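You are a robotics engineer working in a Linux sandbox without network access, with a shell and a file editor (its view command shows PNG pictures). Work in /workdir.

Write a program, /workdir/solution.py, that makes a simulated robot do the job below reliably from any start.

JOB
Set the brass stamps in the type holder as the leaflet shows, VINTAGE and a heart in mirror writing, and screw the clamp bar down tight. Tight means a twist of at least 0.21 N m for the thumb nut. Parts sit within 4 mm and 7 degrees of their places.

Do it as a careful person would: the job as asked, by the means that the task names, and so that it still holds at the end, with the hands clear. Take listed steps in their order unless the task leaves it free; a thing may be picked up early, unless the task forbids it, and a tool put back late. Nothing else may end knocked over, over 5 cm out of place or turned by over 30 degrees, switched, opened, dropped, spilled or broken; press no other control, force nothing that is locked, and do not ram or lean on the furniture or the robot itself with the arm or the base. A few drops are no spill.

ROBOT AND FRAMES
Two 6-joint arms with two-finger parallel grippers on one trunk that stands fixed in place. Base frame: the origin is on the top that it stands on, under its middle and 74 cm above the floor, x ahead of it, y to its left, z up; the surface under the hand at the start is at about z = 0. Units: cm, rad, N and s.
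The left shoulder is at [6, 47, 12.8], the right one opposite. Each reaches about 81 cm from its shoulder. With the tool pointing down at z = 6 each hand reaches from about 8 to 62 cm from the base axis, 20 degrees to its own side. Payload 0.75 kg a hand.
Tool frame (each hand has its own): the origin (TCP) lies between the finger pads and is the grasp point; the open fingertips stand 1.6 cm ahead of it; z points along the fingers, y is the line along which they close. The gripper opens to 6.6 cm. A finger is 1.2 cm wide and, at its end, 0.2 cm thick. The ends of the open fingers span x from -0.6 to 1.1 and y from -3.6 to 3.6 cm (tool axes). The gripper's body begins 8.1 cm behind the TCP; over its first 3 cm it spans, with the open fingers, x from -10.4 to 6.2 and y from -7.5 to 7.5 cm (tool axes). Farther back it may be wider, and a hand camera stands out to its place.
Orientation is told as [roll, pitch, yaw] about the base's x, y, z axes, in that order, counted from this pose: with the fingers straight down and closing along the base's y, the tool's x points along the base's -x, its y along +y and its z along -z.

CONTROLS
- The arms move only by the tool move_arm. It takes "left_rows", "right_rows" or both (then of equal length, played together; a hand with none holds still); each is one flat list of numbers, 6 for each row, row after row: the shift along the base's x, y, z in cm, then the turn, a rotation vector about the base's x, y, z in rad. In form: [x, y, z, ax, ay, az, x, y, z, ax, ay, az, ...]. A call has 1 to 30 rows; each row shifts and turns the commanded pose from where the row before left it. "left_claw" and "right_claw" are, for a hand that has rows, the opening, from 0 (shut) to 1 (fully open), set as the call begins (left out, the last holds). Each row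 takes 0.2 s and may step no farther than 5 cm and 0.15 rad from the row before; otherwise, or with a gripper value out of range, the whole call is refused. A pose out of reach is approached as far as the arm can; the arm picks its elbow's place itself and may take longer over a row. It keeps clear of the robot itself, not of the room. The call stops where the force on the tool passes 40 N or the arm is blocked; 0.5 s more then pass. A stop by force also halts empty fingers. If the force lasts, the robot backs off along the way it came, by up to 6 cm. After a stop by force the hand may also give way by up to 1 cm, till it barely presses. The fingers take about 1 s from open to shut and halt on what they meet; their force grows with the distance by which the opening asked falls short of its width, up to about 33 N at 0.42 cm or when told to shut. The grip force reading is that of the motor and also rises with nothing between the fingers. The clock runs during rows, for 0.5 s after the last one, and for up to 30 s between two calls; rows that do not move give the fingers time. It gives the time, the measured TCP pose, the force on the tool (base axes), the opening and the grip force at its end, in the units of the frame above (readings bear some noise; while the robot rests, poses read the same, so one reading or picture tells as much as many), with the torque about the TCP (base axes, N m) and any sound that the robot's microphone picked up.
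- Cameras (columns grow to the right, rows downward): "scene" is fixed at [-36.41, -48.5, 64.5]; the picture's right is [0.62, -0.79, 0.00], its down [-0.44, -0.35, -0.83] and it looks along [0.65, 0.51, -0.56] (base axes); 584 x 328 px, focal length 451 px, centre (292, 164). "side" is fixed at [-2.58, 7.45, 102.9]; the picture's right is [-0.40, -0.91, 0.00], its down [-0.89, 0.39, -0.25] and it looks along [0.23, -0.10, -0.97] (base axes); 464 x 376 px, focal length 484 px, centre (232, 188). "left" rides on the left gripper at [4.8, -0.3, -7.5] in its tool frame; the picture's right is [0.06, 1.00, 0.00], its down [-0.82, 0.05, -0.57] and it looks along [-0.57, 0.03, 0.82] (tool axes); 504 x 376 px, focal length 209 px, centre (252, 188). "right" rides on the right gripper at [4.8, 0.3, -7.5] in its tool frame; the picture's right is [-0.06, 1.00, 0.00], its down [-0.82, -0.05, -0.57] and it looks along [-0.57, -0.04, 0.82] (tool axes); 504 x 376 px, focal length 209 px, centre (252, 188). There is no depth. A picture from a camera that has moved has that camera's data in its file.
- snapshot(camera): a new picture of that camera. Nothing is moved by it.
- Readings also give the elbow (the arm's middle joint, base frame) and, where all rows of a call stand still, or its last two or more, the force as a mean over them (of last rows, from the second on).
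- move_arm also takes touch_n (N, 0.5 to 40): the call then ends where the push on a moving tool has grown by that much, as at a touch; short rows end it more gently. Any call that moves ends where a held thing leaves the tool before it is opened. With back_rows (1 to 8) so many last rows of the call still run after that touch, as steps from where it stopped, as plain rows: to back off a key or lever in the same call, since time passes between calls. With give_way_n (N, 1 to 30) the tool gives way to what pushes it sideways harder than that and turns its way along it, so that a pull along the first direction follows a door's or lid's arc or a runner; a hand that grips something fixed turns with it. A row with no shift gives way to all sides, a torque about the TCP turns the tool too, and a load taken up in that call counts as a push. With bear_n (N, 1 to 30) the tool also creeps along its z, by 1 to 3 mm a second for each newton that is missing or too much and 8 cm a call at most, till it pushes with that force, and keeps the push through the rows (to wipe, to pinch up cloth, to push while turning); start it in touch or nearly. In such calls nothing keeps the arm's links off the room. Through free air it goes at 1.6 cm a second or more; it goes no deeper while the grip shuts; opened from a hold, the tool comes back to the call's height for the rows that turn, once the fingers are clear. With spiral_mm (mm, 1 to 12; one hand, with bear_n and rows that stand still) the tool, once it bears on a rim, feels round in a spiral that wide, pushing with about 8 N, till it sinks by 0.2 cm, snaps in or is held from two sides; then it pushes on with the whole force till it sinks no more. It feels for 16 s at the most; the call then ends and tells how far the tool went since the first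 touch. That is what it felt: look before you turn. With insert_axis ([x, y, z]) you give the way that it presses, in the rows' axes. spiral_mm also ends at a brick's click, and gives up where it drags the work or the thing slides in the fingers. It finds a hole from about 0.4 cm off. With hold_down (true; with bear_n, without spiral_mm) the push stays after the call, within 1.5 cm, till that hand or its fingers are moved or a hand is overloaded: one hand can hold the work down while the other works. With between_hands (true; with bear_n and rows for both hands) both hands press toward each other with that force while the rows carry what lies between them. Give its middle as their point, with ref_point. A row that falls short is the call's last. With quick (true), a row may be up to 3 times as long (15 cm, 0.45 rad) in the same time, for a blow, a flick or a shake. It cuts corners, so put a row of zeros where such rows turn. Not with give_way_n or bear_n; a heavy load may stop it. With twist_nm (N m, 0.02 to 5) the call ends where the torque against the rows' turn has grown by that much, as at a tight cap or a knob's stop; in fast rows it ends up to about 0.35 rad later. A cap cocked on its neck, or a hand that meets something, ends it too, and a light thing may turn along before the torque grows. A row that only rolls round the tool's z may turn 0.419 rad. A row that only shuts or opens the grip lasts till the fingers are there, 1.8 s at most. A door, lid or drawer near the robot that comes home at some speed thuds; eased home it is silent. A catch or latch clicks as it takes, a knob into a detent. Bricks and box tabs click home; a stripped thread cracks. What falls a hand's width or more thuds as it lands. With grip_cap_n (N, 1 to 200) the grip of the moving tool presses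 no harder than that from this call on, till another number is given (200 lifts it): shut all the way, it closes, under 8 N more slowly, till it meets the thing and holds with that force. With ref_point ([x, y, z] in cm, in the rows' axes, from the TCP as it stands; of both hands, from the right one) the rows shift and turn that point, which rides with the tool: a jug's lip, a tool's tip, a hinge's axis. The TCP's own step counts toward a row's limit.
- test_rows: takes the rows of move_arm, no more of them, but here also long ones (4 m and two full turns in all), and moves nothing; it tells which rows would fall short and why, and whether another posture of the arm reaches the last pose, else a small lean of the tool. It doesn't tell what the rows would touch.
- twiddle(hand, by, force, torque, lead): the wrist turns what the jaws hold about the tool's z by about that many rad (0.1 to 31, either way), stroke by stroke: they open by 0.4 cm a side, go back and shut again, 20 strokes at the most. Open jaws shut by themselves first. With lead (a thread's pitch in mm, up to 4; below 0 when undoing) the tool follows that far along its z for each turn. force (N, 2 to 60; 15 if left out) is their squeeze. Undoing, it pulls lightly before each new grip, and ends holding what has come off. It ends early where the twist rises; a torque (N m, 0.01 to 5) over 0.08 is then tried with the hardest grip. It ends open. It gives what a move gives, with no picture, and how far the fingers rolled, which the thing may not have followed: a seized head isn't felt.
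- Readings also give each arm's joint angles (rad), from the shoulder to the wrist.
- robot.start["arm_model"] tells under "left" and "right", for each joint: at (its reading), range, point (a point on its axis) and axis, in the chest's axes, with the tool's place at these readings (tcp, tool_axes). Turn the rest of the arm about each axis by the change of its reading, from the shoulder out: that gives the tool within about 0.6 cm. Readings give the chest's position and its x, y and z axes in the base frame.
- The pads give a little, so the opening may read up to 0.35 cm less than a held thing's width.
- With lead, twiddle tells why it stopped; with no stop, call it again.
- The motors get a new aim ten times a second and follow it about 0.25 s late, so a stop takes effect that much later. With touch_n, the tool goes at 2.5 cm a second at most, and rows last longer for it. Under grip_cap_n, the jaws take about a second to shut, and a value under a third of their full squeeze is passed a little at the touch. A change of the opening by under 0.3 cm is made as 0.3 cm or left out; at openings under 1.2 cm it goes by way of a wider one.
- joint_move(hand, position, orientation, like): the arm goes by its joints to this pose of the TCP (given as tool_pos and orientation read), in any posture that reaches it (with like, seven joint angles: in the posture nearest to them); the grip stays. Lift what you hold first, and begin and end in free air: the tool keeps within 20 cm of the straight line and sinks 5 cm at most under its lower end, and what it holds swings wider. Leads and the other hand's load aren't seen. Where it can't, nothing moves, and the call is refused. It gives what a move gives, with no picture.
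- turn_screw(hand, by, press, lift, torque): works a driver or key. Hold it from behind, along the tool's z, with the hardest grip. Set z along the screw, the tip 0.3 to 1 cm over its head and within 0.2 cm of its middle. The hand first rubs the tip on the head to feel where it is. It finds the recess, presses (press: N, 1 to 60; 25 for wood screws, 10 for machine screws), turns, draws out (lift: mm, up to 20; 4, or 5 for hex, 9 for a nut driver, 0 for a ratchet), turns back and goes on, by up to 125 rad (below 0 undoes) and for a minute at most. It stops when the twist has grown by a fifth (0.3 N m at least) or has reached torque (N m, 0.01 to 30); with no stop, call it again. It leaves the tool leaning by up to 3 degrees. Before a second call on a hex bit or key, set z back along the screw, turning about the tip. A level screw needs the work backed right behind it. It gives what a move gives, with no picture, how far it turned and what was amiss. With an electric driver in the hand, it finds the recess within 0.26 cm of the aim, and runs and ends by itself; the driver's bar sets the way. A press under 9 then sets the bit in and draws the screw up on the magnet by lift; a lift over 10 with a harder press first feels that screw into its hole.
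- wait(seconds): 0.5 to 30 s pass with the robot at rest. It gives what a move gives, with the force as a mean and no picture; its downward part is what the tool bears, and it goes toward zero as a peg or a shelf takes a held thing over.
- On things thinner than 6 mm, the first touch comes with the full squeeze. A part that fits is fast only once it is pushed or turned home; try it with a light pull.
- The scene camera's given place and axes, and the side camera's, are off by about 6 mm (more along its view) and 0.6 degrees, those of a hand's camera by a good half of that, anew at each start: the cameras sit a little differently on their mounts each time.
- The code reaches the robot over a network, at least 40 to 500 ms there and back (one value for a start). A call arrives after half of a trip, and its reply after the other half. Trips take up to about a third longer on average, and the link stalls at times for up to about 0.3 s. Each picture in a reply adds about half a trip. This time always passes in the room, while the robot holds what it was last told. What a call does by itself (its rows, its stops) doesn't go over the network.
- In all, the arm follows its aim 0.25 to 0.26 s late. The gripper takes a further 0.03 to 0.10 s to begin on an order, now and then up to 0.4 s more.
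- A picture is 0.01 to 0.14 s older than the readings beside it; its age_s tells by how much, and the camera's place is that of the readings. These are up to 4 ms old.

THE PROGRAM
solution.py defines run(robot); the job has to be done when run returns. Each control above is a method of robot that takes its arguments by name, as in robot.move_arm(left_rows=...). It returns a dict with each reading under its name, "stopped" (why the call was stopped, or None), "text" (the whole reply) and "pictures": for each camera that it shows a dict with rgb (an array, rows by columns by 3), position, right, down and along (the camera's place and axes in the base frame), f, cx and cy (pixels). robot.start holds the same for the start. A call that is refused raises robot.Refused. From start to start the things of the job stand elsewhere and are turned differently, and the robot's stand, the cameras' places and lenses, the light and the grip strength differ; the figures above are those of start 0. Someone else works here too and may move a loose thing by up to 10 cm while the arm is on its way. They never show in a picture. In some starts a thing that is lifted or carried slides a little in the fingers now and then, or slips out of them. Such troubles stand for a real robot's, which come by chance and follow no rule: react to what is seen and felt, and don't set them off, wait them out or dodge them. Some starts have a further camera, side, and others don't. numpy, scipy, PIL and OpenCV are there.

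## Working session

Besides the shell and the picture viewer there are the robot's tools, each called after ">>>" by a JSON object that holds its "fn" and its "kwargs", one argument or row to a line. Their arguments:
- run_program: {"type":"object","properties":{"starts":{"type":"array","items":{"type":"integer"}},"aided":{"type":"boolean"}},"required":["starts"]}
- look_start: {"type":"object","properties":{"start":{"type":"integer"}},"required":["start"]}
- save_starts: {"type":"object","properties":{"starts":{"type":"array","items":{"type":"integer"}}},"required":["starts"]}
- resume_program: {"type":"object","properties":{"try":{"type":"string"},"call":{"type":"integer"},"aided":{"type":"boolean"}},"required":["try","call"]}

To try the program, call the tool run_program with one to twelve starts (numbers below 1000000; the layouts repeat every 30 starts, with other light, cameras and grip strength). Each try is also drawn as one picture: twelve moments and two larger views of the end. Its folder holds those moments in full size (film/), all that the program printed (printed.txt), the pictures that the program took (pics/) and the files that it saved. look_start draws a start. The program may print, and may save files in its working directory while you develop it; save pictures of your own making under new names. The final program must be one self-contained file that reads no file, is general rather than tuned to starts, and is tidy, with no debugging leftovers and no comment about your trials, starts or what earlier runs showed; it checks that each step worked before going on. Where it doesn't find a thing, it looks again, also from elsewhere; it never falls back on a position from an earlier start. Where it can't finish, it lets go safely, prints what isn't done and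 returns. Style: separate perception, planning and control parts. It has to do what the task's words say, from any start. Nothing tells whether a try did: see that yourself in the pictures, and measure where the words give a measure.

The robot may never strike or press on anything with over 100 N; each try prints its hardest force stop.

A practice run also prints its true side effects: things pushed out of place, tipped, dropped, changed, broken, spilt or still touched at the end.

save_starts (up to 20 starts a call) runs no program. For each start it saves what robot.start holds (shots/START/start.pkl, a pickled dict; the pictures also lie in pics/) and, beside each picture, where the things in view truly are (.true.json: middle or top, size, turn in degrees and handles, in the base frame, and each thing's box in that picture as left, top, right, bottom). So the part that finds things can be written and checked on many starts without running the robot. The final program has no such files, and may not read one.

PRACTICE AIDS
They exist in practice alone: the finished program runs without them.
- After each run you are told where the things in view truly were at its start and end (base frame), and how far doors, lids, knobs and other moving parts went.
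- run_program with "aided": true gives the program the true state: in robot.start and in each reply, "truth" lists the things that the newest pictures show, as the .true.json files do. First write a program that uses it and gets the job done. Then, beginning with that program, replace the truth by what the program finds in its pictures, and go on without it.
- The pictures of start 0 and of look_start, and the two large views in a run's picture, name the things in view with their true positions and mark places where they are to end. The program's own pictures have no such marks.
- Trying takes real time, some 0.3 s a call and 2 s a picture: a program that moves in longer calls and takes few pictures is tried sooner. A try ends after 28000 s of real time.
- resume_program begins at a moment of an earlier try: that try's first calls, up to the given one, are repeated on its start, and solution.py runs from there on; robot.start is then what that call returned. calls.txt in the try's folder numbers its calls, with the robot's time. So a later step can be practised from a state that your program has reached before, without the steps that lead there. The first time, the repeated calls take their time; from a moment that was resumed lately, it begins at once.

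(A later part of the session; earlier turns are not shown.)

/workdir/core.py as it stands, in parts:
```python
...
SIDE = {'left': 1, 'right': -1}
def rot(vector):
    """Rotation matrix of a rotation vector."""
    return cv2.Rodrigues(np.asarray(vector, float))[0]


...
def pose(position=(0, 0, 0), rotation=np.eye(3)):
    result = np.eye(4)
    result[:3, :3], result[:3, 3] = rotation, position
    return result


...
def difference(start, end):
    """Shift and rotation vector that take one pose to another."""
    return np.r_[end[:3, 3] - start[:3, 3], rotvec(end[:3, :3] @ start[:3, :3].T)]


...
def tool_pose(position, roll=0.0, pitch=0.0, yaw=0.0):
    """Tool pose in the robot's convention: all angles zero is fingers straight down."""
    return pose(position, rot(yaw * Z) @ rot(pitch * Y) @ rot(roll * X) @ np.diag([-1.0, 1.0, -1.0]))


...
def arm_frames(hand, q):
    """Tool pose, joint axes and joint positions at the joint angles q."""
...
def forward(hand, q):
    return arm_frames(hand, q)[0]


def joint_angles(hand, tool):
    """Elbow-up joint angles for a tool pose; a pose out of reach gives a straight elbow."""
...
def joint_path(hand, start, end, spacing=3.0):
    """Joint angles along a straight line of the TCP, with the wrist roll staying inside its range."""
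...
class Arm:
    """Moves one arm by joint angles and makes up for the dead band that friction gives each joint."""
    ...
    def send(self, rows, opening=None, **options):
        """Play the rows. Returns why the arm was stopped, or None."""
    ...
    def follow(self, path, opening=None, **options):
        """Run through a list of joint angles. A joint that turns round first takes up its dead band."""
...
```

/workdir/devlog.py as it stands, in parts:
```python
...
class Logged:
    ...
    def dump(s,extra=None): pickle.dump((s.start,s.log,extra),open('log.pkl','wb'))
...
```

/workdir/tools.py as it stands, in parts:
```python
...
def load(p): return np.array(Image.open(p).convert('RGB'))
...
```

```bash
cd /workdir && cat > tmp/m2.py <<'EOF'
import sys; sys.path.insert(0,'/workdir')
from core import *; import pickle
np.set_printoptions(precision=1,suppress=True,linewidth=220,formatter={'float':lambda x:f'{x:6.1f}'})
S,L,_=pickle.load(open(f'runs/005_start{sys.argv[1]}/log.pkl','rb'))
cmd={h:tool_pose(S[h+'_tool_pos'],*S[h+'_orientation']) for h in SIDE}
last={h:joint_angles(h,cmd[h]) for h in SIDE}; lastc=dict(last)
n=0
for name,kw,e,note in L:
    if name!='move_arm': continue
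    h='left' if 'left_rows' in kw else 'right'
    for r in np.reshape(kw[h+'_rows'],(-1,6)): cmd[h]=pose(cmd[h][:3,3]+r[:3],rot(r[3:])@cmd[h][:3,:3])
    T=tool_pose(e[h+'_tool_pos'],*e[h+'_orientation']); q=joint_angles(h,T); c=joint_angles(h,cmd[h]); qr=np.array(e[h+'_joint angles'])[[0,1,3,4,5,6]]*([-1,1,1,-1,1,-1] if h=='left' else 1)
    _,ax,jp=arm_frames(h,q); tau=np.cross(ax,T[:3,3]-jp)@np.array(e[h+'_wrist_force'])/100+ax@np.array(e[h+'_torque'])
    if note is None or note[0]=='settle' or note[1]: 
        n+=1
        if n<60: print((note or ['--'])[0][:2],h[0],'dc',np.clip((c-lastc[h])*1e3,-99,99),'dq',np.clip((q-last[h])*1e3,-99,99),'c-q',(c-q)*1e3,'tau',tau*10,'ik-read',np.abs(q-qr).max().round(4))
    last[h]=q; lastc[h]=c
EOF
python3 tmp/m2.py 0
```

```text
fi l dc [   0.0    0.0    0.0    0.0    0.0    0.0] dq [  -1.1    3.8   -3.5   -0.5    1.7   -0.9] c-q [ -12.6   17.8   -7.1   16.3  -13.0  -11.8] tau [  -2.0    1.8   13.1   -1.0    6.6    0.2] ik-read 0.0027
fi l dc [   0.0    0.0    0.0    0.0    0.0    0.0] dq [  -0.3    0.0    0.0    1.9    0.1   -0.5] c-q [ -12.3   17.8   -7.1   14.4  -13.1  -11.3] tau [  -1.5    1.4   11.0   -0.9    6.7    0.5] ik-read 0.0014
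-- l dc [  49.7   40.6   61.8   39.6   49.9   49.4] dq [  37.6   35.5   49.1   39.0   48.5   33.5] c-q [   2.4   26.5   -0.2    6.6   -4.9    6.0] tau [  -1.2   -3.7   -3.6   -2.3   -0.4   -1.1] ik-read 0.0012
-- l dc [ -29.7  -44.0  -40.9  -35.5  -31.2  -29.7] dq [ -19.3  -17.9  -36.1  -29.6  -20.3  -12.2] c-q [  -7.9    0.4   -5.0    0.7  -15.8  -11.4] tau [   2.5    4.8    7.2    2.1    2.0    0.5] ik-read 0.0011
-- l dc [  30.4   46.7   24.9   26.1   30.0   37.4] dq [  14.4   26.9   16.3   23.0   21.0   16.4] c-q [   8.1   20.2    3.7    3.8   -6.8    9.6] tau [  -1.4   -1.5   -0.9   -1.5    0.2   -0.4] ik-read 0.0026
fi r dc [   0.0    0.0    0.0    0.0    0.0    0.0] dq [  -2.2    0.1   -0.4    1.9    0.3   -0.5] c-q [   4.7   17.6  -10.6  -13.1  -10.8   10.5] tau [   4.2    3.0    9.8    2.9    3.9    0.0] ik-read 0.0019
fi r dc [   0.0    0.0    0.0    0.0    0.0    0.0] dq [  -0.1    3.2   -2.7    0.0    1.5   -0.1] c-q [   4.8   14.4   -7.9  -13.2  -12.4   10.6] tau [  -1.4    1.7   12.5   -1.1    6.2   -0.1] ik-read 0.0018
-- r dc [  40.1   40.5   60.8   55.3   40.5   40.0] dq [  33.8   34.8   47.5   54.7   34.6   35.7] c-q [   9.1   19.1    8.7   -1.7   -6.3    7.5] tau [  -2.3   -0.1   -2.1   -2.1   -1.9   -0.3] ik-read 0.0012
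-- r dc [ -29.8  -44.4  -40.6  -36.3  -31.1  -29.2] dq [ -12.4  -21.3  -25.4  -40.7  -28.3  -16.6] c-q [  -8.3   -4.0   -6.4    2.6   -9.1   -5.0] tau [   4.0    5.9    4.9    3.6   -0.2    0.4] ik-read 0.0023
-- r dc [  37.4   43.4   35.8   22.1   21.9   33.0] dq [  26.1   23.8   19.8   17.9   17.5   27.7] c-q [   3.0   15.6    9.6    6.8   -4.7    0.3] tau [  -0.5   -3.7   -3.2   -0.7   -0.4   -0.5] ik-read 0.0017
go l dc [ -99.0   99.0  -99.0    1.2  -99.0   99.0] dq [ -99.0   99.0  -99.0   -6.1  -99.0   99.0] c-q [ -16.0    6.3    4.0   22.0  -39.9  -14.3] tau [   0.2    2.7   11.5   -0.0    6.9   -0.4] ik-read 0.0035
se l dc [ -11.2  -40.6   -1.4   16.5  -19.5  -48.6] dq [ -10.4  -12.4  -10.1   13.2  -11.9  -38.6] c-q [ -16.8  -22.0   12.7   25.3  -47.6  -24.3] tau [  -0.4    7.4    5.1    0.1   -0.2    0.4] ik-read 0.002
se l dc [   0.5   -7.2   16.4   -1.7   10.7   33.0] dq [  -0.5  -11.4    8.4   -0.1    3.0   21.6] c-q [ -15.8  -17.7   20.6   23.7  -39.9  -12.8] tau [   5.4    2.5   -9.1    2.0   -7.6   -0.3] ik-read 0.0024
se l dc [  -0.4   27.8   -0.9    0.8    1.1  -29.8] dq [  -1.8    9.9    1.7    3.4    1.4  -16.2] c-q [ -14.4    0.2   18.0   21.1  -40.2  -26.5] tau [   5.3   -3.6    0.8    3.0    2.2    0.6] ik-read 0.0009
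se l dc [  16.0  -27.7   -8.7   -8.6  -13.3   26.5] dq [   6.5   -6.3   -1.2   -4.3   -8.4    9.2] c-q [  -4.9  -21.2   10.5   16.8  -45.2   -9.2] tau [  -2.5    9.4    8.2   -1.9    1.6   -0.6] ik-read 0.0013
go l dc [  80.3    4.5    2.1  -35.0   81.4  -99.0] dq [  65.1  -13.5    8.5   -1.9   58.4  -99.0] c-q [  10.2   -3.2    4.1  -16.3  -22.1    4.8] tau [  -0.7    2.8   -3.0    0.6   -3.9    0.7] ik-read 0.0028
go l dc [ -34.0   70.8  -65.9   10.8  -14.8   99.0] dq [ -15.2   43.4  -39.3  -12.5  -31.4   99.0] c-q [  -8.6   24.2  -22.5    7.1   -5.5   -1.1] tau [   2.3    1.9   11.0    0.7    6.8   -0.5] ik-read 0.0019
go l dc [ -32.9  -99.0   99.0    4.6  -31.4   99.0] dq [ -41.6  -62.8   67.9   19.2   14.1   99.0] c-q [   0.2  -17.3   23.8   -7.5  -51.0   13.6] tau [  -0.7    0.4  -11.6   -1.4   -7.8   -0.8] ik-read 0.0007
go l dc [  99.0  -60.2   98.7    5.6   -0.3  -99.0] dq [  99.0  -83.6   99.0   -2.2  -45.6  -99.0] c-q [   4.6    6.0   -7.2    0.3   -5.6   -6.6] tau [  -2.5    1.8   -8.8   -0.6   -6.5    0.8] ik-read 0.0014
go l dc [  99.0  -44.0   64.8  -41.1  -71.5  -99.0] dq [  99.0  -30.5   45.3  -17.1  -46.3  -99.0] c-q [  12.6   -7.5   12.4  -23.7  -30.8   10.7] tau [   0.5    1.2   -8.1    1.3   -5.6    0.8] ik-read 0.0023
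se l dc [ -25.3   -6.7    9.2   20.7  -10.6   -8.3] dq [ -16.9   -2.0    4.4   14.1   -5.4  -11.2] c-q [   4.1  -12.2   17.2  -17.1  -36.0   13.6] tau [   3.0    2.5   -9.4    1.8   -7.2    0.2] ik-read 0.0028
se l dc [  18.1   -4.8    5.1   -0.1   -5.1    0.1] dq [   3.8   -9.6   13.1    6.8  -13.9   -8.3] c-q [  18.4   -7.4    9.3  -23.9  -27.1   22.0] tau [  -2.5    2.7   -7.6   -1.3   -6.8   -0.1] ik-read 0.0021
se l dc [   0.9   27.8  -16.4   -9.8   19.2   30.1] dq [   6.1    7.3   -0.6  -10.3   16.2   26.8] c-q [  13.2   13.0   -6.5  -23.5  -24.1   25.3] tau [  -2.3    1.0    8.6   -1.7    4.7   -0.6] ik-read 0.0031
se l dc [ -18.7  -25.1   -6.5   10.7  -18.2  -35.4] dq [  -9.7   -6.4   -7.6    2.6  -15.1  -24.8] c-q [   4.2   -5.6   -5.4  -15.4  -27.2   14.8] tau [   0.5    6.3    2.6    0.9   -1.1    0.3] ik-read 0.0011
go l dc [ -99.0   99.0  -99.0   -3.1   99.0   99.0] dq [ -99.0   99.0  -99.0   -9.1   99.0   99.0] c-q [  -1.3   18.8  -22.3   -9.4   -0.9   19.8] tau [   4.2    4.5   15.0    1.1    8.3   -0.6] ik-read 0.0016
se l dc [  -8.2  -37.1   19.0   11.8  -32.6  -36.0] dq [  -5.2  -13.6    5.6    3.1  -32.3  -15.4] c-q [  -4.3   -4.7   -8.9   -0.7   -1.1   -0.8] tau [   3.3   -3.6  -14.6    1.5   -8.2    0.6] ik-read 0.0015
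se l dc [  -3.0   -1.0    5.0    8.6   19.4   -0.0] dq [  -7.4   -4.1   11.2   14.6    8.4   -3.7] c-q [   0.2   -1.6  -15.1   -6.7    9.9    3.0] tau [   0.1   -2.1  -15.0    0.3  -10.1    0.4] ik-read 0.0016
se l dc [  17.6   25.8  -14.2  -10.8    2.1   -0.4] dq [  10.3    2.7   -0.9  -10.2    7.7   -2.0] c-q [   7.5   21.5  -28.4   -7.4    4.4    4.5] tau [  -4.0    3.4   11.6   -1.2    6.6    0.2] ik-read 0.0022
se l dc [ -18.8    0.3   -5.5    8.5  -15.0   24.7] dq [  -8.0    5.2  -11.9    5.0   -7.5   20.2] c-q [  -3.4   16.5  -22.0   -3.9   -3.0    9.0] tau [   0.3    2.5   11.2   -0.2    6.7    0.1] ik-read 0.003
go l dc [  99.0  -99.0   99.0   -7.3  -99.0   99.0] dq [  99.0  -99.0   99.0  -15.2  -99.0   99.0] c-q [   1.5   15.3   -1.9    4.0  -11.2    2.1] tau [  -0.3   -1.3  -12.4   -0.8   -7.0   -0.5] ik-read 0.0022
se l dc [ -18.2   45.0    9.8   13.8  -12.3  -27.3] dq [  -7.0   28.1   12.6    5.3  -12.9  -11.5] c-q [  -9.7   32.2   -4.7   12.5  -10.6  -13.6] tau [  -0.7   -5.5   -5.3   -0.4    0.3    0.3] ik-read 0.0017
se l dc [  15.1  -29.7   -8.6    9.2   -0.3   -0.4] dq [   8.0  -11.0    0.5    8.3   -0.4   -1.3] c-q [  -2.6   13.5  -13.9   13.4  -10.5  -12.7] tau [  -3.3    6.2    0.8   -2.2   -3.2    0.1] ik-read 0.0017
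se l dc [ -19.4   27.0   -2.4   -0.0    0.2   24.4] dq [ -11.6   10.4   -0.6    5.2    0.1   13.7] c-q [ -10.5   30.1  -15.7    8.2  -10.4   -2.1] tau [  -1.4   -0.3    2.9   -1.1    2.6   -0.4] ik-read 0.001
se l dc [  18.5  -28.7   -1.0   -9.3   -0.3  -28.9] dq [   7.5  -13.7   -1.9   -8.1    0.5  -23.3] c-q [   0.5   15.1  -14.8    7.0  -11.2   -7.7] tau [  -2.3    3.5    3.1   -0.6    0.6    0.8] ik-read 0.0016
go l dc [ -13.8   24.2    7.5  -12.1  -18.5   99.0] dq [ -14.5   34.3  -19.6    5.6   24.1   99.0] c-q [   1.2    4.9   12.3  -10.7  -53.7   22.5] tau [   1.6   -0.5    7.1   -0.1    5.1   -0.7] ik-read 0.0028
go l dc [  51.3   -7.4  -16.3    5.3   65.8  -99.0] dq [  46.7  -20.8    1.9   -3.4   24.7  -99.0] c-q [   5.7   18.3   -5.9   -2.0  -12.7   -3.7] tau [  -0.8   -0.5   -9.1    0.1   -5.3    0.4] ik-read 0.0032
go l dc [  36.2  -27.5   29.0  -45.0  -35.1  -99.0] dq [  26.2  -25.0   18.8  -21.5  -19.7  -99.0] c-q [  15.7   15.7    4.2  -25.5  -28.0   18.8] tau [  -1.5   -0.2  -11.0   -0.1   -6.1    0.7] ik-read 0.0011
go l dc [ -99.0   63.0  -34.2   72.3  -29.9   99.0] dq [ -99.0   61.2  -32.8   25.4  -14.3   99.0] c-q [ -17.9   17.5    2.9   21.5  -43.6  -16.3] tau [   0.8   -1.9    4.0   -0.4    4.0   -0.4] ik-read 0.0021
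go l dc [ -99.0   99.0  -99.0    5.0   40.1  -99.0] dq [ -99.0   99.0  -99.0    3.6   23.0  -99.0] c-q [ -13.0   20.6   -7.7   22.9  -26.5  -23.4] tau [   0.7    2.4   12.2    0.2    6.1    0.2] ik-read 0.0014
se l dc [  20.8  -25.4   -1.4   -6.8  -16.7   39.8] dq [  17.2   -4.2   -8.1   -8.9   -5.1   39.6] c-q [  -9.5   -0.6   -1.0   25.1  -38.1  -23.3] tau [  -3.9    6.3    2.6   -1.9   -1.2   -0.4] ik-read 0.0032
se l dc [ -23.4   25.0   12.0    7.9    1.7  -39.2] dq [ -10.5    3.2    2.4    6.4   -3.9  -29.6] c-q [ -22.4   21.2    8.5   26.6  -32.5  -32.8] tau [   1.3   -6.8   -3.8    0.9    0.7    0.3] ik-read 0.0006
se l dc [   0.0  -24.9    4.0   -9.0   11.6   30.3] dq [  -1.6  -10.7    6.7   -6.7    8.1   16.7] c-q [ -20.7    7.0    5.8   24.2  -29.0  -19.2] tau [  -0.2    0.5   -9.9   -0.1   -6.2   -0.2] ik-read 0.0011
se l dc [  15.4   32.3  -12.3    8.6  -12.7  -27.0] dq [   1.7   18.8   -3.3   11.3   -4.8  -22.9] c-q [  -7.0   20.5   -3.2   21.5  -36.8  -23.2] tau [  -0.5    2.1   11.3   -0.3    6.3    0.5] ik-read 0.0017
go l dc [  84.1  -55.7   37.7  -47.4   40.6  -99.0] dq [  60.6  -36.7   23.2   -3.4   41.8  -99.0] c-q [  16.5    1.5   11.2  -22.5  -38.0   18.6] tau [  -1.8    4.1    0.6    0.3   -2.4    1.0] ik-read 0.0026
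go l dc [ -29.3    9.3   -0.7   -0.1  -15.7   99.0] dq [ -10.6   -6.0   15.8  -18.0  -40.0   99.0] c-q [  -2.2   16.8   -5.3   -4.6  -13.7   16.4] tau [  -0.8    0.6   -8.5   -1.2   -6.6   -0.6] ik-read 0.002
go l dc [ -32.9   28.7  -13.6   22.9  -27.4   99.0] dq [ -27.6   42.9  -33.8   15.4   19.5   99.0] c-q [  -7.4    2.6   14.9    2.9  -60.6    6.2] tau [   0.2    5.1   14.0    0.1    6.1   -0.4] ik-read 0.0021
go l dc [ -99.0   99.0  -99.0   21.7   99.0  -99.0] dq [ -99.0   99.0  -99.0   11.5   99.0  -99.0] c-q [ -12.1   22.6  -22.7   13.1   -2.0  -17.5] tau [  -2.7    6.8   15.8   -0.7    7.7    0.6] ik-read 0.0012
se l dc [  18.5  -51.8   44.2  -13.3  -67.7   33.4] dq [   2.8  -24.4   22.4   -6.9  -59.1    9.3] c-q [   3.6   -4.8   -0.9    6.7  -10.6    6.6] tau [   0.8   -2.3  -14.7    0.4   -9.1   -0.4] ik-read 0.0022
se l dc [   2.4   -4.7   12.7   -6.9   11.5    6.1] dq [   6.1   -7.9   16.5  -10.7    5.7   12.0] c-q [  -0.0   -1.6   -4.7   10.5   -4.8    0.8] tau [  -5.5    0.7  -10.5   -2.7   -8.0   -0.4] ik-read 0.0015
se l dc [ -16.9   26.2  -12.1    9.1  -11.9  -25.6] dq [ -11.0    6.1   -4.6    8.1   -1.7  -22.0] c-q [  -5.9   18.5  -12.3   11.5  -15.0   -2.9] tau [   3.6    3.8   15.7    1.6    9.8    0.2] ik-read 0.0012
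se l dc [  20.8  -25.5    0.3   -9.5   -2.3   35.6] dq [  12.8   -4.1    0.6   -6.5   -8.5   24.2] c-q [   2.0   -2.9  -12.5    8.5   -8.8    8.5] tau [  -0.5    4.2   -4.2   -0.1   -4.5   -0.2] ik-read 0.0019
go r dc [  99.0   99.0   99.0   13.9  -99.0  -99.0] dq [  99.0   99.0   99.0    0.9  -99.0  -99.0] c-q [   9.0   -4.2   18.1   -1.7  -55.2   -7.0] tau [   1.4    3.5   11.6    1.8    5.3    0.3] ik-read 0.002
go r dc [  94.9   99.0  -40.3   -0.1  -54.6  -99.0] dq [  98.9   99.0  -42.3   -9.2  -53.9  -99.0] c-q [   5.0   -6.3   20.1    7.4  -56.0  -14.9] tau [  -1.8    5.6   12.9   -0.5    5.7    0.7] ik-read 0.0021
se r dc [  10.4  -46.0   33.8   -6.5  -30.3   18.7] dq [   7.4  -36.0   17.8   -4.0  -26.9    4.6] c-q [   7.9  -16.3   36.1    4.9  -59.3   -0.8] tau [  -2.1   -0.2   -9.1   -1.2   -5.5    0.1] ik-read 0.0031
se r dc [   2.6   32.0  -17.9    0.0   -3.0   -0.1] dq [   8.0   14.7    2.8   -3.7   -9.5    9.8] c-q [   2.6    0.9   15.4    8.6  -52.8  -10.7] tau [  -2.3    2.1   11.4   -1.9    5.9   -0.4] ik-read 0.0019
se r dc [ -20.2  -25.0   -3.5    0.7   10.0  -15.9] dq [  -6.0   -5.9   -6.4    1.9   11.2   -9.9] c-q [ -11.6  -18.2   18.3    7.4  -54.0  -16.6] tau [   1.1    4.1    5.1    1.2   -0.0    0.3] ik-read 0.0019
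se r dc [  15.5   23.3   18.5   -0.7   -7.7   14.3] dq [   0.3    8.4    2.0    0.5   -6.0   -1.0] c-q [   3.6   -3.3   34.7    6.2  -55.7   -1.4] tau [   0.6   -5.1   -6.3   -0.1   -0.3   -0.3] ik-read 0.0029
go r dc [ -99.0   70.4  -92.2    4.8   82.8   99.0] dq [ -99.0   46.3  -48.3    9.5   36.9   99.0] c-q [  -6.0   20.8   -9.2    1.5   -9.8    1.2] tau [   1.7    3.0   10.7    0.6    4.9   -0.5] ik-read 0.0021
go r dc [ -99.0   19.9  -22.5   35.6  -36.9   99.0] dq [ -99.0   31.8  -33.6   12.0  -17.2   99.0] c-q [ -23.3    8.9    1.9   25.1  -29.4  -26.1] tau [   3.6    2.1    8.6    1.6    3.9   -0.5] ik-read 0.0023
```

```bash
cd /workdir && cat > tmp/m3.py <<'EOF'
import sys; sys.path.insert(0,'/workdir')
from core import *; import pickle
np.set_printoptions(precision=1,suppress=True,linewidth=220,formatter={'float':lambda x:f'{x:6.1f}'})
S,L,_=pickle.load(open(f'runs/005_start{sys.argv[1]}/log.pkl','rb'))
last={h:tool_pose(S[h+'_tool_pos'],*S[h+'_orientation']) for h in SIDE}
n=0
for i,(name,kw,e,note) in enumerate(L):
    if name!='move_arm': continue
    h='left' if 'left_rows' in kw else 'right'
    T=tool_pose(e[h+'_tool_pos'],*e[h+'_orientation'])
    rows=np.reshape(kw[h+'_rows'],(-1,6))
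    if note and note[0]=='settle':
        n+=1
        if n<14:
            print(i,'rows',*[r*[10,10,10,1e3,1e3,1e3] for r in rows],sep='\n    '); print('sum ',rows.sum(0)*[10,10,10,1e3,1e3,1e3]); print('got ',difference(last[h],T)*[10,10,10,1e3,1e3,1e3])
        if n==3: print(e['text'])
    last[h]=T
o=[(e['right_tool_pos'],e['right_orientation'],e['right_joint angles']) for name,kw,e,note in L if name=='move_arm' and 'left_rows' in kw]
for x in o[3:12]: print(x)
EOF
python3 tmp/m3.py 0
```

```text
77
    rows
    [   1.0   -2.6    8.9  -29.4  -11.9   19.6]
    [  -0.3   -2.5    5.6  -17.0  -15.6    7.7]
    [  -0.1   -1.1    2.4   -7.3   -6.7    3.3]
sum  [   0.6   -6.2   16.9  -53.7  -34.2   30.7]
got  [   0.6   -6.3    7.6  -27.3  -24.0   23.0]
78
    rows
    [  -1.5    4.0   -2.2   16.0    5.6  -19.5]
    [  -0.7    1.8    0.2    2.4    0.8   -8.4]
    [  -0.3    0.8    0.1    1.0    0.4   -3.6]
sum  [  -2.5    6.6   -1.9   19.4    6.8  -31.6]
got  [  -1.2    2.6    2.2   -0.0    0.0  -22.0]
79
    rows
    [  -0.3    0.8   -8.9   21.3    7.8   19.5]
    [  -0.0    0.1   -1.3    3.2    1.0    6.7]
    [  -0.0    0.1   -0.6    1.4    0.4    2.9]
sum  [  -0.4    1.0  -10.8   25.8    9.3   29.1]
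got  [  -0.5    1.1   -4.4   13.4    1.6   13.0]
clock: 142.3
left_tool_pos: [19.94, 10.07, 8.85]
left_orientation: [-0.007, 0.007, -2.28]
left_wrist_force: [1.0, 1.6, 1.0]
left_torque: [-0.01, 0.0, -0.06]
left_width: 6.58
left_grasp_force: 0.1
left_joint angles: [1.211, 0.213, 0.0, 1.77, -0.003, 1.169, -1.068]
left_elbow: [10.3, 35.6, 40.88]
right_tool_pos: [25.81, -45.99, 20.33]
right_orientation: [0.014, -0.003, 0.007]
right_wrist_force: [2.9, 0.4, 2.1]
right_torque: [-0.04, 0.08, 0.0]
right_width: 6.6
right_grasp_force: 0.1
right_joint angles: [0.037, -0.536, 0.0, 2.15, 0.014, 1.524, 0.03]
right_elbow: [-4.2, -47.41, 41.6]
left joints allow a turn about the tool's z of: [1.92, -4.014]
chest position: [-0.01, -0.01, 12.8]
chest axes: [[1.0, 0.0, 0.0], [0.0, 1.0, 0.0], [0.0, 0.0, 1.0]]
80
    rows
    [   6.0   -3.3   11.1  -38.7   -9.6   -4.2]
    [   0.6   -0.7    1.8   -6.9   -0.6   -2.2]
    [   0.2   -0.3    0.8   -3.0   -0.3   -0.9]
sum  [   6.8   -4.3   13.6  -48.5  -10.5   -7.3]
got  [   2.5   -1.5    2.8  -16.2   -1.9   -1.0]
90
    rows
    [  -2.7   -2.6   -0.0    3.0   -3.1  -15.6]
    [  -1.1   -0.2   -0.1    2.7  -10.9   -7.4]
    [  -0.5   -0.1   -0.1    1.2   -4.7   -3.2]
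sum  [  -4.3   -2.9   -0.2    6.9  -18.8  -26.3]
got  [  -2.6   -2.0   -0.5    6.5  -11.3  -12.0]
91
    rows
    [   3.4    3.1    0.0    0.0    0.0   13.4]
    [   0.6    1.0    0.2   -2.4   -2.3    3.3]
    [   0.2    0.4    0.1   -1.0   -1.0    1.4]
sum  [   4.2    4.6    0.3   -3.5   -3.3   18.2]
got  [   1.0    2.6   -0.2   -3.6  -11.5    9.0]
92
    rows
    [  -0.7   -0.5   -5.7   14.7   19.7  -17.3]
    [   0.0   -0.6    0.3    0.7    5.1   -5.4]
    [   0.0   -0.3    0.1    0.3    2.2   -2.3]
sum  [  -0.7   -1.4   -5.2   15.6   27.0  -25.0]
got  [  -2.1    2.6   -2.3   10.3   22.4  -15.9]
93
    rows
    [  -0.8   -4.6    7.7  -19.9  -25.2    3.9]
    [   1.5   -2.5    2.0   -6.7  -10.5    5.8]
    [   0.6   -1.1    0.9   -2.9   -4.5    2.5]
sum  [   1.3   -8.1   10.6  -29.5  -40.2   12.1]
got  [   1.9   -6.2    4.2  -19.5  -21.5   14.0]
96
    rows
    [   0.2   -0.3    7.5  -19.7  -13.6   19.6]
    [  -0.1   -1.5    2.3  -11.1  -16.4    3.2]
    [  -0.0   -0.6    1.0   -4.7   -7.0    1.4]
sum  [   0.1   -2.5   10.7  -35.5  -37.1   24.2]
got  [   1.6   -5.3    4.2  -31.7  -24.9    9.4]
97
    rows
    [  -1.0    1.5   -0.0    7.7    5.0   -0.1]
    [  -1.2    2.2   -0.7   11.4    0.7   -4.2]
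    [  -0.5    0.9   -0.3    4.9    0.3   -1.8]
sum  [  -2.7    4.7   -1.1   23.9    6.1   -6.1]
got  [  -3.1    3.9   -1.4   20.4   -2.9   -9.0]
98
    rows
    [   4.8    1.4   -7.5   10.0   12.0   15.2]
    [   1.0   -0.5    0.3   -2.9    2.8    4.7]
    [   0.4   -0.2    0.1   -1.3    1.2    2.0]
sum  [   6.2    0.6   -7.1    5.8   16.0   21.9]
got  [   1.3    2.5   -0.9    2.7   13.1   16.0]
99
    rows
    [  -3.0   -4.2   -0.0   -5.4   -8.6  -34.8]
    [   0.1   -2.3    1.0   -5.1   -6.5   -8.2]
    [   0.0   -1.0    0.4   -2.2   -2.8   -3.5]
sum  [  -2.9   -7.5    1.4  -12.7  -17.9  -46.5]
got  [   0.7   -5.5    1.1   -9.4  -11.7  -30.0]
102
    rows
    [  -2.6   -3.0   -6.5    9.8   20.7    6.1]
    [  -1.3    1.4   -6.3   13.9    8.4   -3.0]
    [  -0.5    0.6   -2.7    6.0    3.6   -1.3]
sum  [  -4.4   -1.0  -15.5   29.7   32.7    1.8]
got  [  -3.4    0.5  -11.3   16.6   22.9    2.0]
([25.72, -46.14, 20.53], [0.002, 0.002, 0.007], [0.042, -0.538, 0.0, 2.145, 0.002, 1.536, 0.033])
([25.72, -46.14, 20.53], [0.002, 0.002, 0.007], [0.042, -0.538, 0.0, 2.145, 0.002, 1.536, 0.033])
([25.71, -46.14, 20.53], [0.002, 0.002, 0.007], [0.042, -0.538, 0.0, 2.145, 0.002, 1.536, 0.033])
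([25.71, -46.14, 20.53], [0.002, 0.002, 0.007], [0.042, -0.538, 0.0, 2.145, 0.002, 1.536, 0.033])
([25.71, -46.14, 20.53], [0.002, 0.002, 0.007], [0.042, -0.538, 0.0, 2.145, 0.002, 1.536, 0.033])
([25.71, -46.14, 20.53], [0.002, 0.002, 0.007], [0.042, -0.538, 0.0, 2.145, 0.002, 1.536, 0.033])
([25.71, -46.13, 20.53], [0.002, 0.002, 0.007], [0.042, -0.538, 0.0, 2.145, 0.002, 1.536, 0.033])
([25.71, -46.14, 20.53], [0.002, 0.002, 0.007], [0.042, -0.538, 0.0, 2.145, 0.002, 1.536, 0.033])
([25.71, -46.14, 20.53], [0.002, 0.002, 0.007], [0.042, -0.538, 0.0, 2.145, 0.002, 1.536, 0.033])
```

```bash
cd /workdir && cat > src/x_ctl.py <<'EOF'
def explore(robot):
    arms={h:Arm(robot,h) for h in SIDE}
    def go(h,T):
        a=arms[h]; q=joint_angles(h,T); a.follow(joint_path(h,a.q,q))
    go('left',tool_pose((26,46,20))); h='right'; a=arms[h]
    go(h,tool_pose((24,-4,10),0,0,1.4))
    rng=np.random.default_rng(0)
    for still in (0,2,6):
        for k in range(10):
            # same-direction steps only: no dead band involved
            sg=np.array([1,-1,1,1,-1,1])*(1 if still!=2 else -1)
            dq=sg*(rng.uniform(0.002,0.012,6) if k else 0.04)
            c=a.q+a.side*a.band; a.side=sg
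            d=difference(forward(h,c),forward(h,c+dq))
            robot.note=('step',still,dq,a.q.copy()); a.send([d/2,d/2]+[np.zeros(6)]*still)
            if k%3==2:
                for j in range(2):
                    robot.note=('zero',still,0*dq,a.q.copy()); a.send([np.zeros(6)]*(1+4*j))
def run(robot):
    import sys; sys.path.insert(0,'/workdir')
    from devlog import Logged
    robot=Logged(robot)
    try: explore(robot)
    finally: robot.dump()
EOF
cat core.py src/x_ctl.py > solution.py
```

```text
(no output)
```

>>> {"fn": "run_program", "kwargs": {
  "starts": [0],
  "aided": true
}}

```text
start 0: the program ran to its end; ended at 89 s after 50 calls; force stops 0; side effects: none; picture: runs/006_start0/film.png
truly, at the start (base frame, cm): type holder middle [21.0, 5.5, 2.6], turned -90.0 degrees; letter v stamp middle [29.6, 20.5, 2.3], turned -176.0 degrees; letter i stamp middle [15.6, -21.8, 2.3], turned -9.0 degrees; letter n stamp middle [28.6, -28.8, 2.3], turned 141.0 degrees; letter t stamp middle [34.6, -13.2, 2.3], turned 75.0 degrees; letter a stamp middle [14.6, -3.0, 2.3], turned -165.0 degrees; letter g stamp middle [36.0, -0.4, 2.3], turned -28.0 degrees; letter e stamp middle [16.0, -25.6, 2.3], turned 12.0 degrees; heart stamp middle [28.0, 11.0, 2.3], turned 102.0 degrees; blue clamp bar middle [35.1, 34.0, 1.1], turned 177.0 degrees; thumb nut middle [39.0, 26.9, 1.2], turned -171.0 degrees; letter l stamp middle [32.5, -9.5, 2.3], turned -94.0 degrees; letter h stamp middle [32.5, 14.0, 2.3], turned -90.0 degrees; leaflet middle [48.5, 2.0, 13.3], turned -90.0 degrees; type board middle [24.0, 2.0, 0.6], turned -90.0 degrees
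truly, at the end (base frame, cm): type holder middle [21.0, 5.5, 2.6], turned -90.0 degrees; letter v stamp middle [29.6, 20.5, 2.3], turned -176.0 degrees; letter i stamp middle [15.6, -21.8, 2.3], turned -9.0 degrees; letter n stamp middle [28.6, -28.8, 2.3], turned 141.0 degrees; letter t stamp middle [34.6, -13.2, 2.3], turned 75.0 degrees; letter a stamp middle [14.6, -3.0, 2.3], turned -165.0 degrees; letter g stamp middle [36.0, -0.4, 2.3], turned -28.0 degrees; letter e stamp middle [16.0, -25.6, 2.3], turned 12.0 degrees; heart stamp middle [28.0, 11.0, 2.3], turned 102.0 degrees; blue clamp bar middle [35.1, 34.0, 1.1], turned 177.0 degrees; thumb nut middle [39.0, 26.9, 1.2], turned -171.0 degrees; type board middle [24.0, 2.0, 0.6], turned -90.0 degrees; letter l stamp middle [32.5, -9.5, 2.3], turned -94.0 degrees; letter h stamp middle [32.5, 14.0, 2.3], turned -90.0 degrees; leaflet middle [48.5, 2.0, 13.3], turned -90.0 degrees
```

```bash
cd /workdir && cat > tmp/m4.py <<'EOF'
import sys; sys.path.insert(0,'/workdir')
from core import *; import pickle
np.set_printoptions(precision=1,suppress=True,linewidth=220,formatter={'float':lambda x:f'{x:6.1f}'})
S,L,_=pickle.load(open(sys.argv[1]+'/log.pkl','rb')); h='right'; acc=np.zeros(6)
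for name,kw,e,note in L:
    if not note: continue
    q=joint_angles(h,tool_pose(e[h+'_tool_pos'],*e[h+'_orientation'])); dq=q-note[3]
    acc=acc+note[2]-dq if abs(note[2][0])<0.03 else 0*acc
    print(note[0],note[1],'dc',note[2]*1e3,'dq',dq*1e3,'behind',acc*1e3,'cart',difference(forward(h,q),forward(h,q+acc))*[10,10,10,1e3,1e3,1e3])
EOF
python3 tmp/m4.py $(ls -d runs/*_start0 | tail -1)
```

```text
step 0 dc [  40.0  -40.0   40.0   40.0  -40.0   40.0] dq [  40.6  -10.4   18.5   40.3  -31.3   24.4] behind [   0.0    0.0    0.0    0.0    0.0    0.0] cart [   0.0    0.0    0.0    0.0    0.0    0.0]
step 0 dc [   8.4   -4.7    2.4    2.2  -10.1   11.1] dq [   9.3   -4.1    3.2    3.5  -13.7   17.6] behind [  -0.9   -0.6   -0.8   -1.4    3.5   -6.4] cart [   0.5   -0.7    0.5   -2.2   -0.7    6.1]
step 0 dc [   8.1   -9.3    7.4   11.4  -10.2    2.0] dq [  10.6   -8.8    7.3    3.0  -10.7    9.2] behind [  -3.5   -1.0   -0.6    7.0    4.0  -13.6] cart [   0.1   -0.6    0.7    0.7    6.4    8.4]
zero 0 dc [   0.0   -0.0    0.0    0.0   -0.0    0.0] dq [  -0.1   -1.2    2.3    0.4   -3.1   -0.5] behind [  -3.4    0.2   -2.9    6.6    7.1  -13.1] cart [   0.1   -0.6    0.8   -1.3    6.7    8.4]
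zero 0 dc [   0.0   -0.0    0.0    0.0   -0.0    0.0] dq [   0.0    0.0    0.0    0.0    0.0    0.0] behind [  -3.4    0.2   -2.9    6.6    7.1  -13.1] cart [   0.1   -0.6    0.8   -1.3    6.7    8.4]
step 0 dc [  10.6   -2.3    9.3    3.8  -10.6    7.4] dq [   8.8   -0.9    7.2    5.4   -7.7    3.5] behind [  -1.6   -1.3   -0.8    4.9    4.2   -9.2] cart [  -0.4   -0.4    0.9    0.1    4.6    6.6]
step 0 dc [   5.0   -6.2    2.3    3.2   -8.7    8.5] dq [   7.1   -5.0    1.4    0.2   -7.1    9.6] behind [  -3.7   -2.5    0.1    7.9    2.6  -10.4] cart [   0.1   -0.4    1.2    2.9    6.5    4.7]
step 0 dc [   8.2   -5.8   12.0   11.8   -8.9    8.5] dq [   5.7   -9.5   14.4   16.8  -12.0    4.1] behind [  -1.2    1.1   -2.4    3.0    5.7   -6.0] cart [  -0.2   -0.4    0.2   -2.9    3.7    4.5]
zero 0 dc [   0.0   -0.0    0.0    0.0   -0.0    0.0] dq [   0.5   -0.9    2.8    1.5    1.2    2.0] behind [  -1.7    2.1   -5.2    1.5    4.5   -8.1] cart [   0.6    0.4    0.6   -0.3    1.2    6.3]
zero 0 dc [   0.0   -0.0    0.0    0.0   -0.0    0.0] dq [   0.0    0.0    0.0    0.0    0.0    0.0] behind [  -1.7    2.1   -5.2    1.5    4.5   -8.1] cart [   0.6    0.4    0.6   -0.3    1.2    6.3]
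step 0 dc [   8.9   -5.9    3.4    9.2   -7.3    5.1] dq [   9.7   -6.6    3.4    6.5  -11.1   11.6] behind [  -2.5    2.8   -5.3    4.2    8.4  -14.6] cart [   0.2   -0.3    0.3   -3.3    4.5   11.6]
step 0 dc [   6.9  -10.9   11.3    5.6   -7.7    5.2] dq [   7.5   -5.4    3.3    4.1   -0.9    5.0] behind [  -3.1   -2.7    2.8    5.7    1.6  -14.3] cart [   0.1   -1.0    0.5    1.1    4.2    9.7]
step 0 dc [   7.9   -5.4    5.9   10.9   -4.3    8.2] dq [  10.0   -2.8    5.9    4.8   -5.4    8.8] behind [  -5.2   -5.3    2.8   11.8    2.7  -14.9] cart [  -0.1   -1.1    1.8    4.3    9.3    6.6]
zero 0 dc [   0.0   -0.0    0.0    0.0   -0.0    0.0] dq [  -1.1   -2.0    2.1    4.6   -1.4   -2.9] behind [  -4.1   -3.3    0.8    7.1    4.1  -12.0] cart [   0.3   -1.0    1.4    1.6    5.8    6.2]
zero 0 dc [   0.0   -0.0    0.0    0.0   -0.0    0.0] dq [   0.0    0.0    0.0    0.0    0.0    0.0] behind [  -4.1   -3.3    0.8    7.1    4.1  -12.0] cart [   0.3   -1.0    1.4    1.6    5.8    6.2]
step 0 dc [   2.8  -10.3    9.9    4.4  -10.8    2.6] dq [   0.5  -11.0   11.3    4.9  -14.2    1.3] behind [  -1.8   -2.7   -0.7    6.6    7.5  -10.7] cart [  -0.8   -1.0    1.5   -1.1    6.2    7.9]
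step 2 dc [ -40.0   40.0  -40.0  -40.0   40.0  -40.0] dq [ -31.1   13.5  -22.4  -35.3   40.0  -35.1] behind [  -0.0   -0.0   -0.0    0.0    0.0   -0.0] cart [   0.0    0.0    0.0    0.0    0.0    0.0]
step 2 dc [  -5.4    3.5   -6.5  -10.0    4.3   -2.5] dq [  -5.4   -0.2   -1.3   -4.8    1.1   -4.7] behind [   0.0    3.7   -5.2   -5.1    3.2    2.2] cart [   1.1    0.4   -0.3   -3.3   -3.9   -0.5]
step 2 dc [  -6.0    4.0   -2.9   -7.8    5.0   -8.7] dq [  -2.0    5.8   -8.1  -11.1   10.8    0.3] behind [  -4.0    1.9    0.0   -1.9   -2.6   -6.8] cart [   2.3   -0.3   -0.9    0.2   -2.4    3.2]
zero 2 dc [  -0.0    0.0   -0.0   -0.0    0.0   -0.0] dq [   0.0    0.0    0.0    0.0    0.0    0.0] behind [  -4.0    1.9    0.0   -1.9   -2.6   -6.8] cart [   2.3   -0.3   -0.9    0.2   -2.4    3.2]
zero 2 dc [  -0.0    0.0   -0.0   -0.0    0.0   -0.0] dq [   0.0    0.0    0.0    0.0    0.0    0.0] behind [  -4.0    1.9    0.0   -1.9   -2.6   -6.8] cart [   2.3   -0.3   -0.9    0.2   -2.4    3.2]
step 2 dc [  -4.0   11.4   -5.7   -3.1    8.3  -11.3] dq [  -5.2   11.5   -4.3   -7.7    5.5  -16.5] behind [  -2.8    1.8   -1.3    2.8    0.2   -1.6] cart [   0.8    0.0   -0.4    0.3    2.7   -2.0]
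step 2 dc [  -6.4   11.5   -7.0   -6.3    8.2  -12.0] dq [  -7.8   10.2   -3.6    0.5    4.2  -11.8] behind [  -1.4    3.1   -4.7   -4.0    4.2   -1.7] cart [   1.5   -0.1   -0.1   -3.7   -2.7    1.6]
step 2 dc [ -11.5    6.6   -9.6   -7.0    7.3   -9.9] dq [ -12.4    8.1  -10.0   -6.8    6.3  -12.9] behind [  -0.5    1.7   -4.2   -4.1    5.1    1.4] cart [   1.0   -0.3    0.4   -3.8   -2.7   -0.5]
zero 2 dc [  -0.0    0.0   -0.0   -0.0    0.0   -0.0] dq [  -0.2    0.1   -0.2    0.0    0.1   -0.2] behind [  -0.3    1.6   -4.0   -4.1    5.1    1.6] cart [   0.9   -0.3    0.4   -3.8   -2.7   -0.5]
zero 2 dc [  -0.0    0.0   -0.0   -0.0    0.0   -0.0] dq [   0.0    0.0    0.0    0.0    0.0    0.0] behind [  -0.3    1.6   -4.0   -4.1    5.1    1.6] cart [   0.9   -0.3    0.4   -3.8   -2.7   -0.5]
step 2 dc [  -6.1    9.3   -9.1  -11.3    3.1   -9.3] dq [  -3.2   13.2  -16.4  -12.1   10.2   -8.2] behind [  -3.3   -2.3    3.2   -3.4   -2.0    0.4] cart [   1.9   -1.2    0.1   -0.2   -3.4   -2.9]
step 2 dc [ -11.3   11.7   -2.1  -10.6   11.8  -11.6] dq [ -12.2    7.7    1.0  -12.0   10.4  -11.4] behind [  -2.4    1.7    0.1   -2.0   -0.6    0.3] cart [   1.4   -0.5   -0.8   -1.7   -1.3   -2.1]
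step 2 dc [  -3.5   11.7  -10.9  -10.2    6.8   -4.3] dq [  -4.8   11.6   -7.8   -8.9    5.5   -4.2] behind [  -1.1    1.8   -3.0   -3.3    0.7    0.1] cart [   1.3    0.2    0.0   -0.6   -3.2   -0.3]
zero 2 dc [  -0.0    0.0   -0.0   -0.0    0.0   -0.0] dq [   0.0    0.0    0.0    0.0    0.0    0.0] behind [  -1.1    1.8   -3.0   -3.3    0.7    0.1] cart [   1.3    0.2    0.0   -0.6   -3.2   -0.3]
zero 2 dc [  -0.0    0.0   -0.0   -0.0    0.0   -0.0] dq [   0.0    0.0    0.0    0.0    0.0    0.0] behind [  -1.1    1.8   -3.0   -3.3    0.7    0.1] cart [   1.3    0.2    0.0   -0.6   -3.2   -0.3]
step 2 dc [ -10.0   11.2   -4.7   -7.4    6.4  -11.3] dq [  -8.1    9.6   -2.8   -7.8    1.8   -8.9] behind [  -3.0    3.4   -4.9   -3.0    5.3   -2.3] cart [   1.9   -0.6   -0.2   -4.6   -1.1    0.2]
step 6 dc [  40.0  -40.0   40.0   40.0  -40.0   40.0] dq [  32.8   -6.6   12.1   37.7  -26.7   35.0] behind [  -0.0    0.0   -0.0   -0.0    0.0   -0.0] cart [   0.0    0.0    0.0    0.0    0.0    0.0]
step 6 dc [   2.4   -9.3    8.1    2.3   -9.2    2.2] dq [  -0.4  -11.0   12.9    3.3  -15.5   -1.1] behind [   2.8    1.7   -4.7   -1.0    6.3    3.3] cart [  -1.1    0.4    0.6   -3.5    0.5    0.2]
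step 6 dc [   9.6   -7.1   11.3    2.7  -10.4    2.7] dq [   5.0  -10.7   12.7    1.6   -8.8    1.1] behind [   7.4    5.3   -6.1    0.1    4.7    4.8] cart [  -3.1    1.7   -0.7   -3.9    1.7    2.8]
zero 6 dc [   0.0   -0.0    0.0    0.0   -0.0    0.0] dq [   0.0    0.0    0.0    0.0    0.0    0.0] behind [   7.4    5.3   -6.1    0.1    4.7    4.8] cart [  -3.1    1.7   -0.7   -3.9    1.7    2.8]
zero 6 dc [   0.0   -0.0    0.0    0.0   -0.0    0.0] dq [   0.0    0.0    0.0    0.0    0.0    0.0] behind [   7.4    5.3   -6.1    0.1    4.7    4.8] cart [  -3.1    1.7   -0.7   -3.9    1.7    2.8]
step 6 dc [   5.4   -6.3   11.7    7.6   -4.6    4.4] dq [   6.7   -7.5   13.1    7.8   -7.3    3.7] behind [   6.1    6.5   -7.5   -0.2    7.5    5.5] cart [  -2.6    1.3   -0.9   -6.3    2.4    1.1]
step 6 dc [  10.9   -4.3    3.2    4.9   -7.9    7.5] dq [  10.7   -2.6    1.2    5.2   -0.3   10.9] behind [   6.4    4.8   -5.5   -0.5   -0.1    2.2] cart [  -2.3    2.2   -0.6    0.5   -0.6    4.3]
step 6 dc [  10.1   -7.6    4.9    6.1  -10.2    8.3] dq [  12.2   -4.8   -0.3    1.3   -8.3    7.3] behind [   4.3    2.0   -0.3    4.3   -2.0    3.1] cart [  -2.5    1.2   -0.8    1.4    3.9   -0.3]
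zero 6 dc [   0.0   -0.0    0.0    0.0   -0.0    0.0] dq [   0.0    0.0    0.0    0.0    0.0    0.0] behind [   4.3    2.0   -0.3    4.3   -2.0    3.1] cart [  -2.5    1.2   -0.8    1.4    3.9   -0.3]
zero 6 dc [   0.0   -0.0    0.0    0.0   -0.0    0.0] dq [   0.0    0.0    0.0    0.0    0.0    0.0] behind [   4.3    2.0   -0.3    4.3   -2.0    3.1] cart [  -2.5    1.2   -0.8    1.4    3.9   -0.3]
step 6 dc [  11.6   -5.7    7.5    7.9  -10.5    3.5] dq [  10.8   -9.9   14.9    8.0  -19.3    4.8] behind [   5.1    6.2   -7.6    4.2    6.8    1.8] cart [  -2.8    1.5   -0.6   -3.9    5.7    2.5]
step 6 dc [   6.1  -11.1    2.4   10.2   -6.2   10.3] dq [   5.4   -9.6    1.7   10.8   -7.0    5.0] behind [   5.8    4.7   -6.9    3.6    7.7    7.1] cart [  -3.2    1.2   -0.2   -4.5    5.7   -1.7]
step 6 dc [   2.1   -5.7    2.8    8.5   -4.7    9.0] dq [   1.2   -6.5    4.0   12.3   -5.5    8.1] behind [   6.7    5.5   -8.2   -0.2    8.4    8.0] cart [  -2.9    1.3   -0.2   -5.9    2.6   -0.4]
zero 6 dc [   0.0   -0.0    0.0    0.0   -0.0    0.0] dq [   0.0    0.0    0.0    0.0    0.0    0.0] behind [   6.7    5.5   -8.2   -0.2    8.4    8.0] cart [  -2.9    1.3   -0.2   -5.9    2.6   -0.4]
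zero 6 dc [   0.0   -0.0    0.0    0.0   -0.0    0.0] dq [   0.2   -0.1    0.2   -0.0   -0.1    0.2] behind [   6.5    5.6   -8.3   -0.2    8.5    7.7] cart [  -2.8    1.3   -0.2   -5.9    2.6   -0.4]
step 6 dc [  11.4   -3.3   10.6    2.6   -5.8    6.3] dq [  11.3   -6.5   15.1   -1.0   -8.8   12.9] behind [   6.6    8.9  -12.8    3.4   11.4    1.1] cart [  -3.3    2.1   -0.4   -6.2    5.7    5.5]
```

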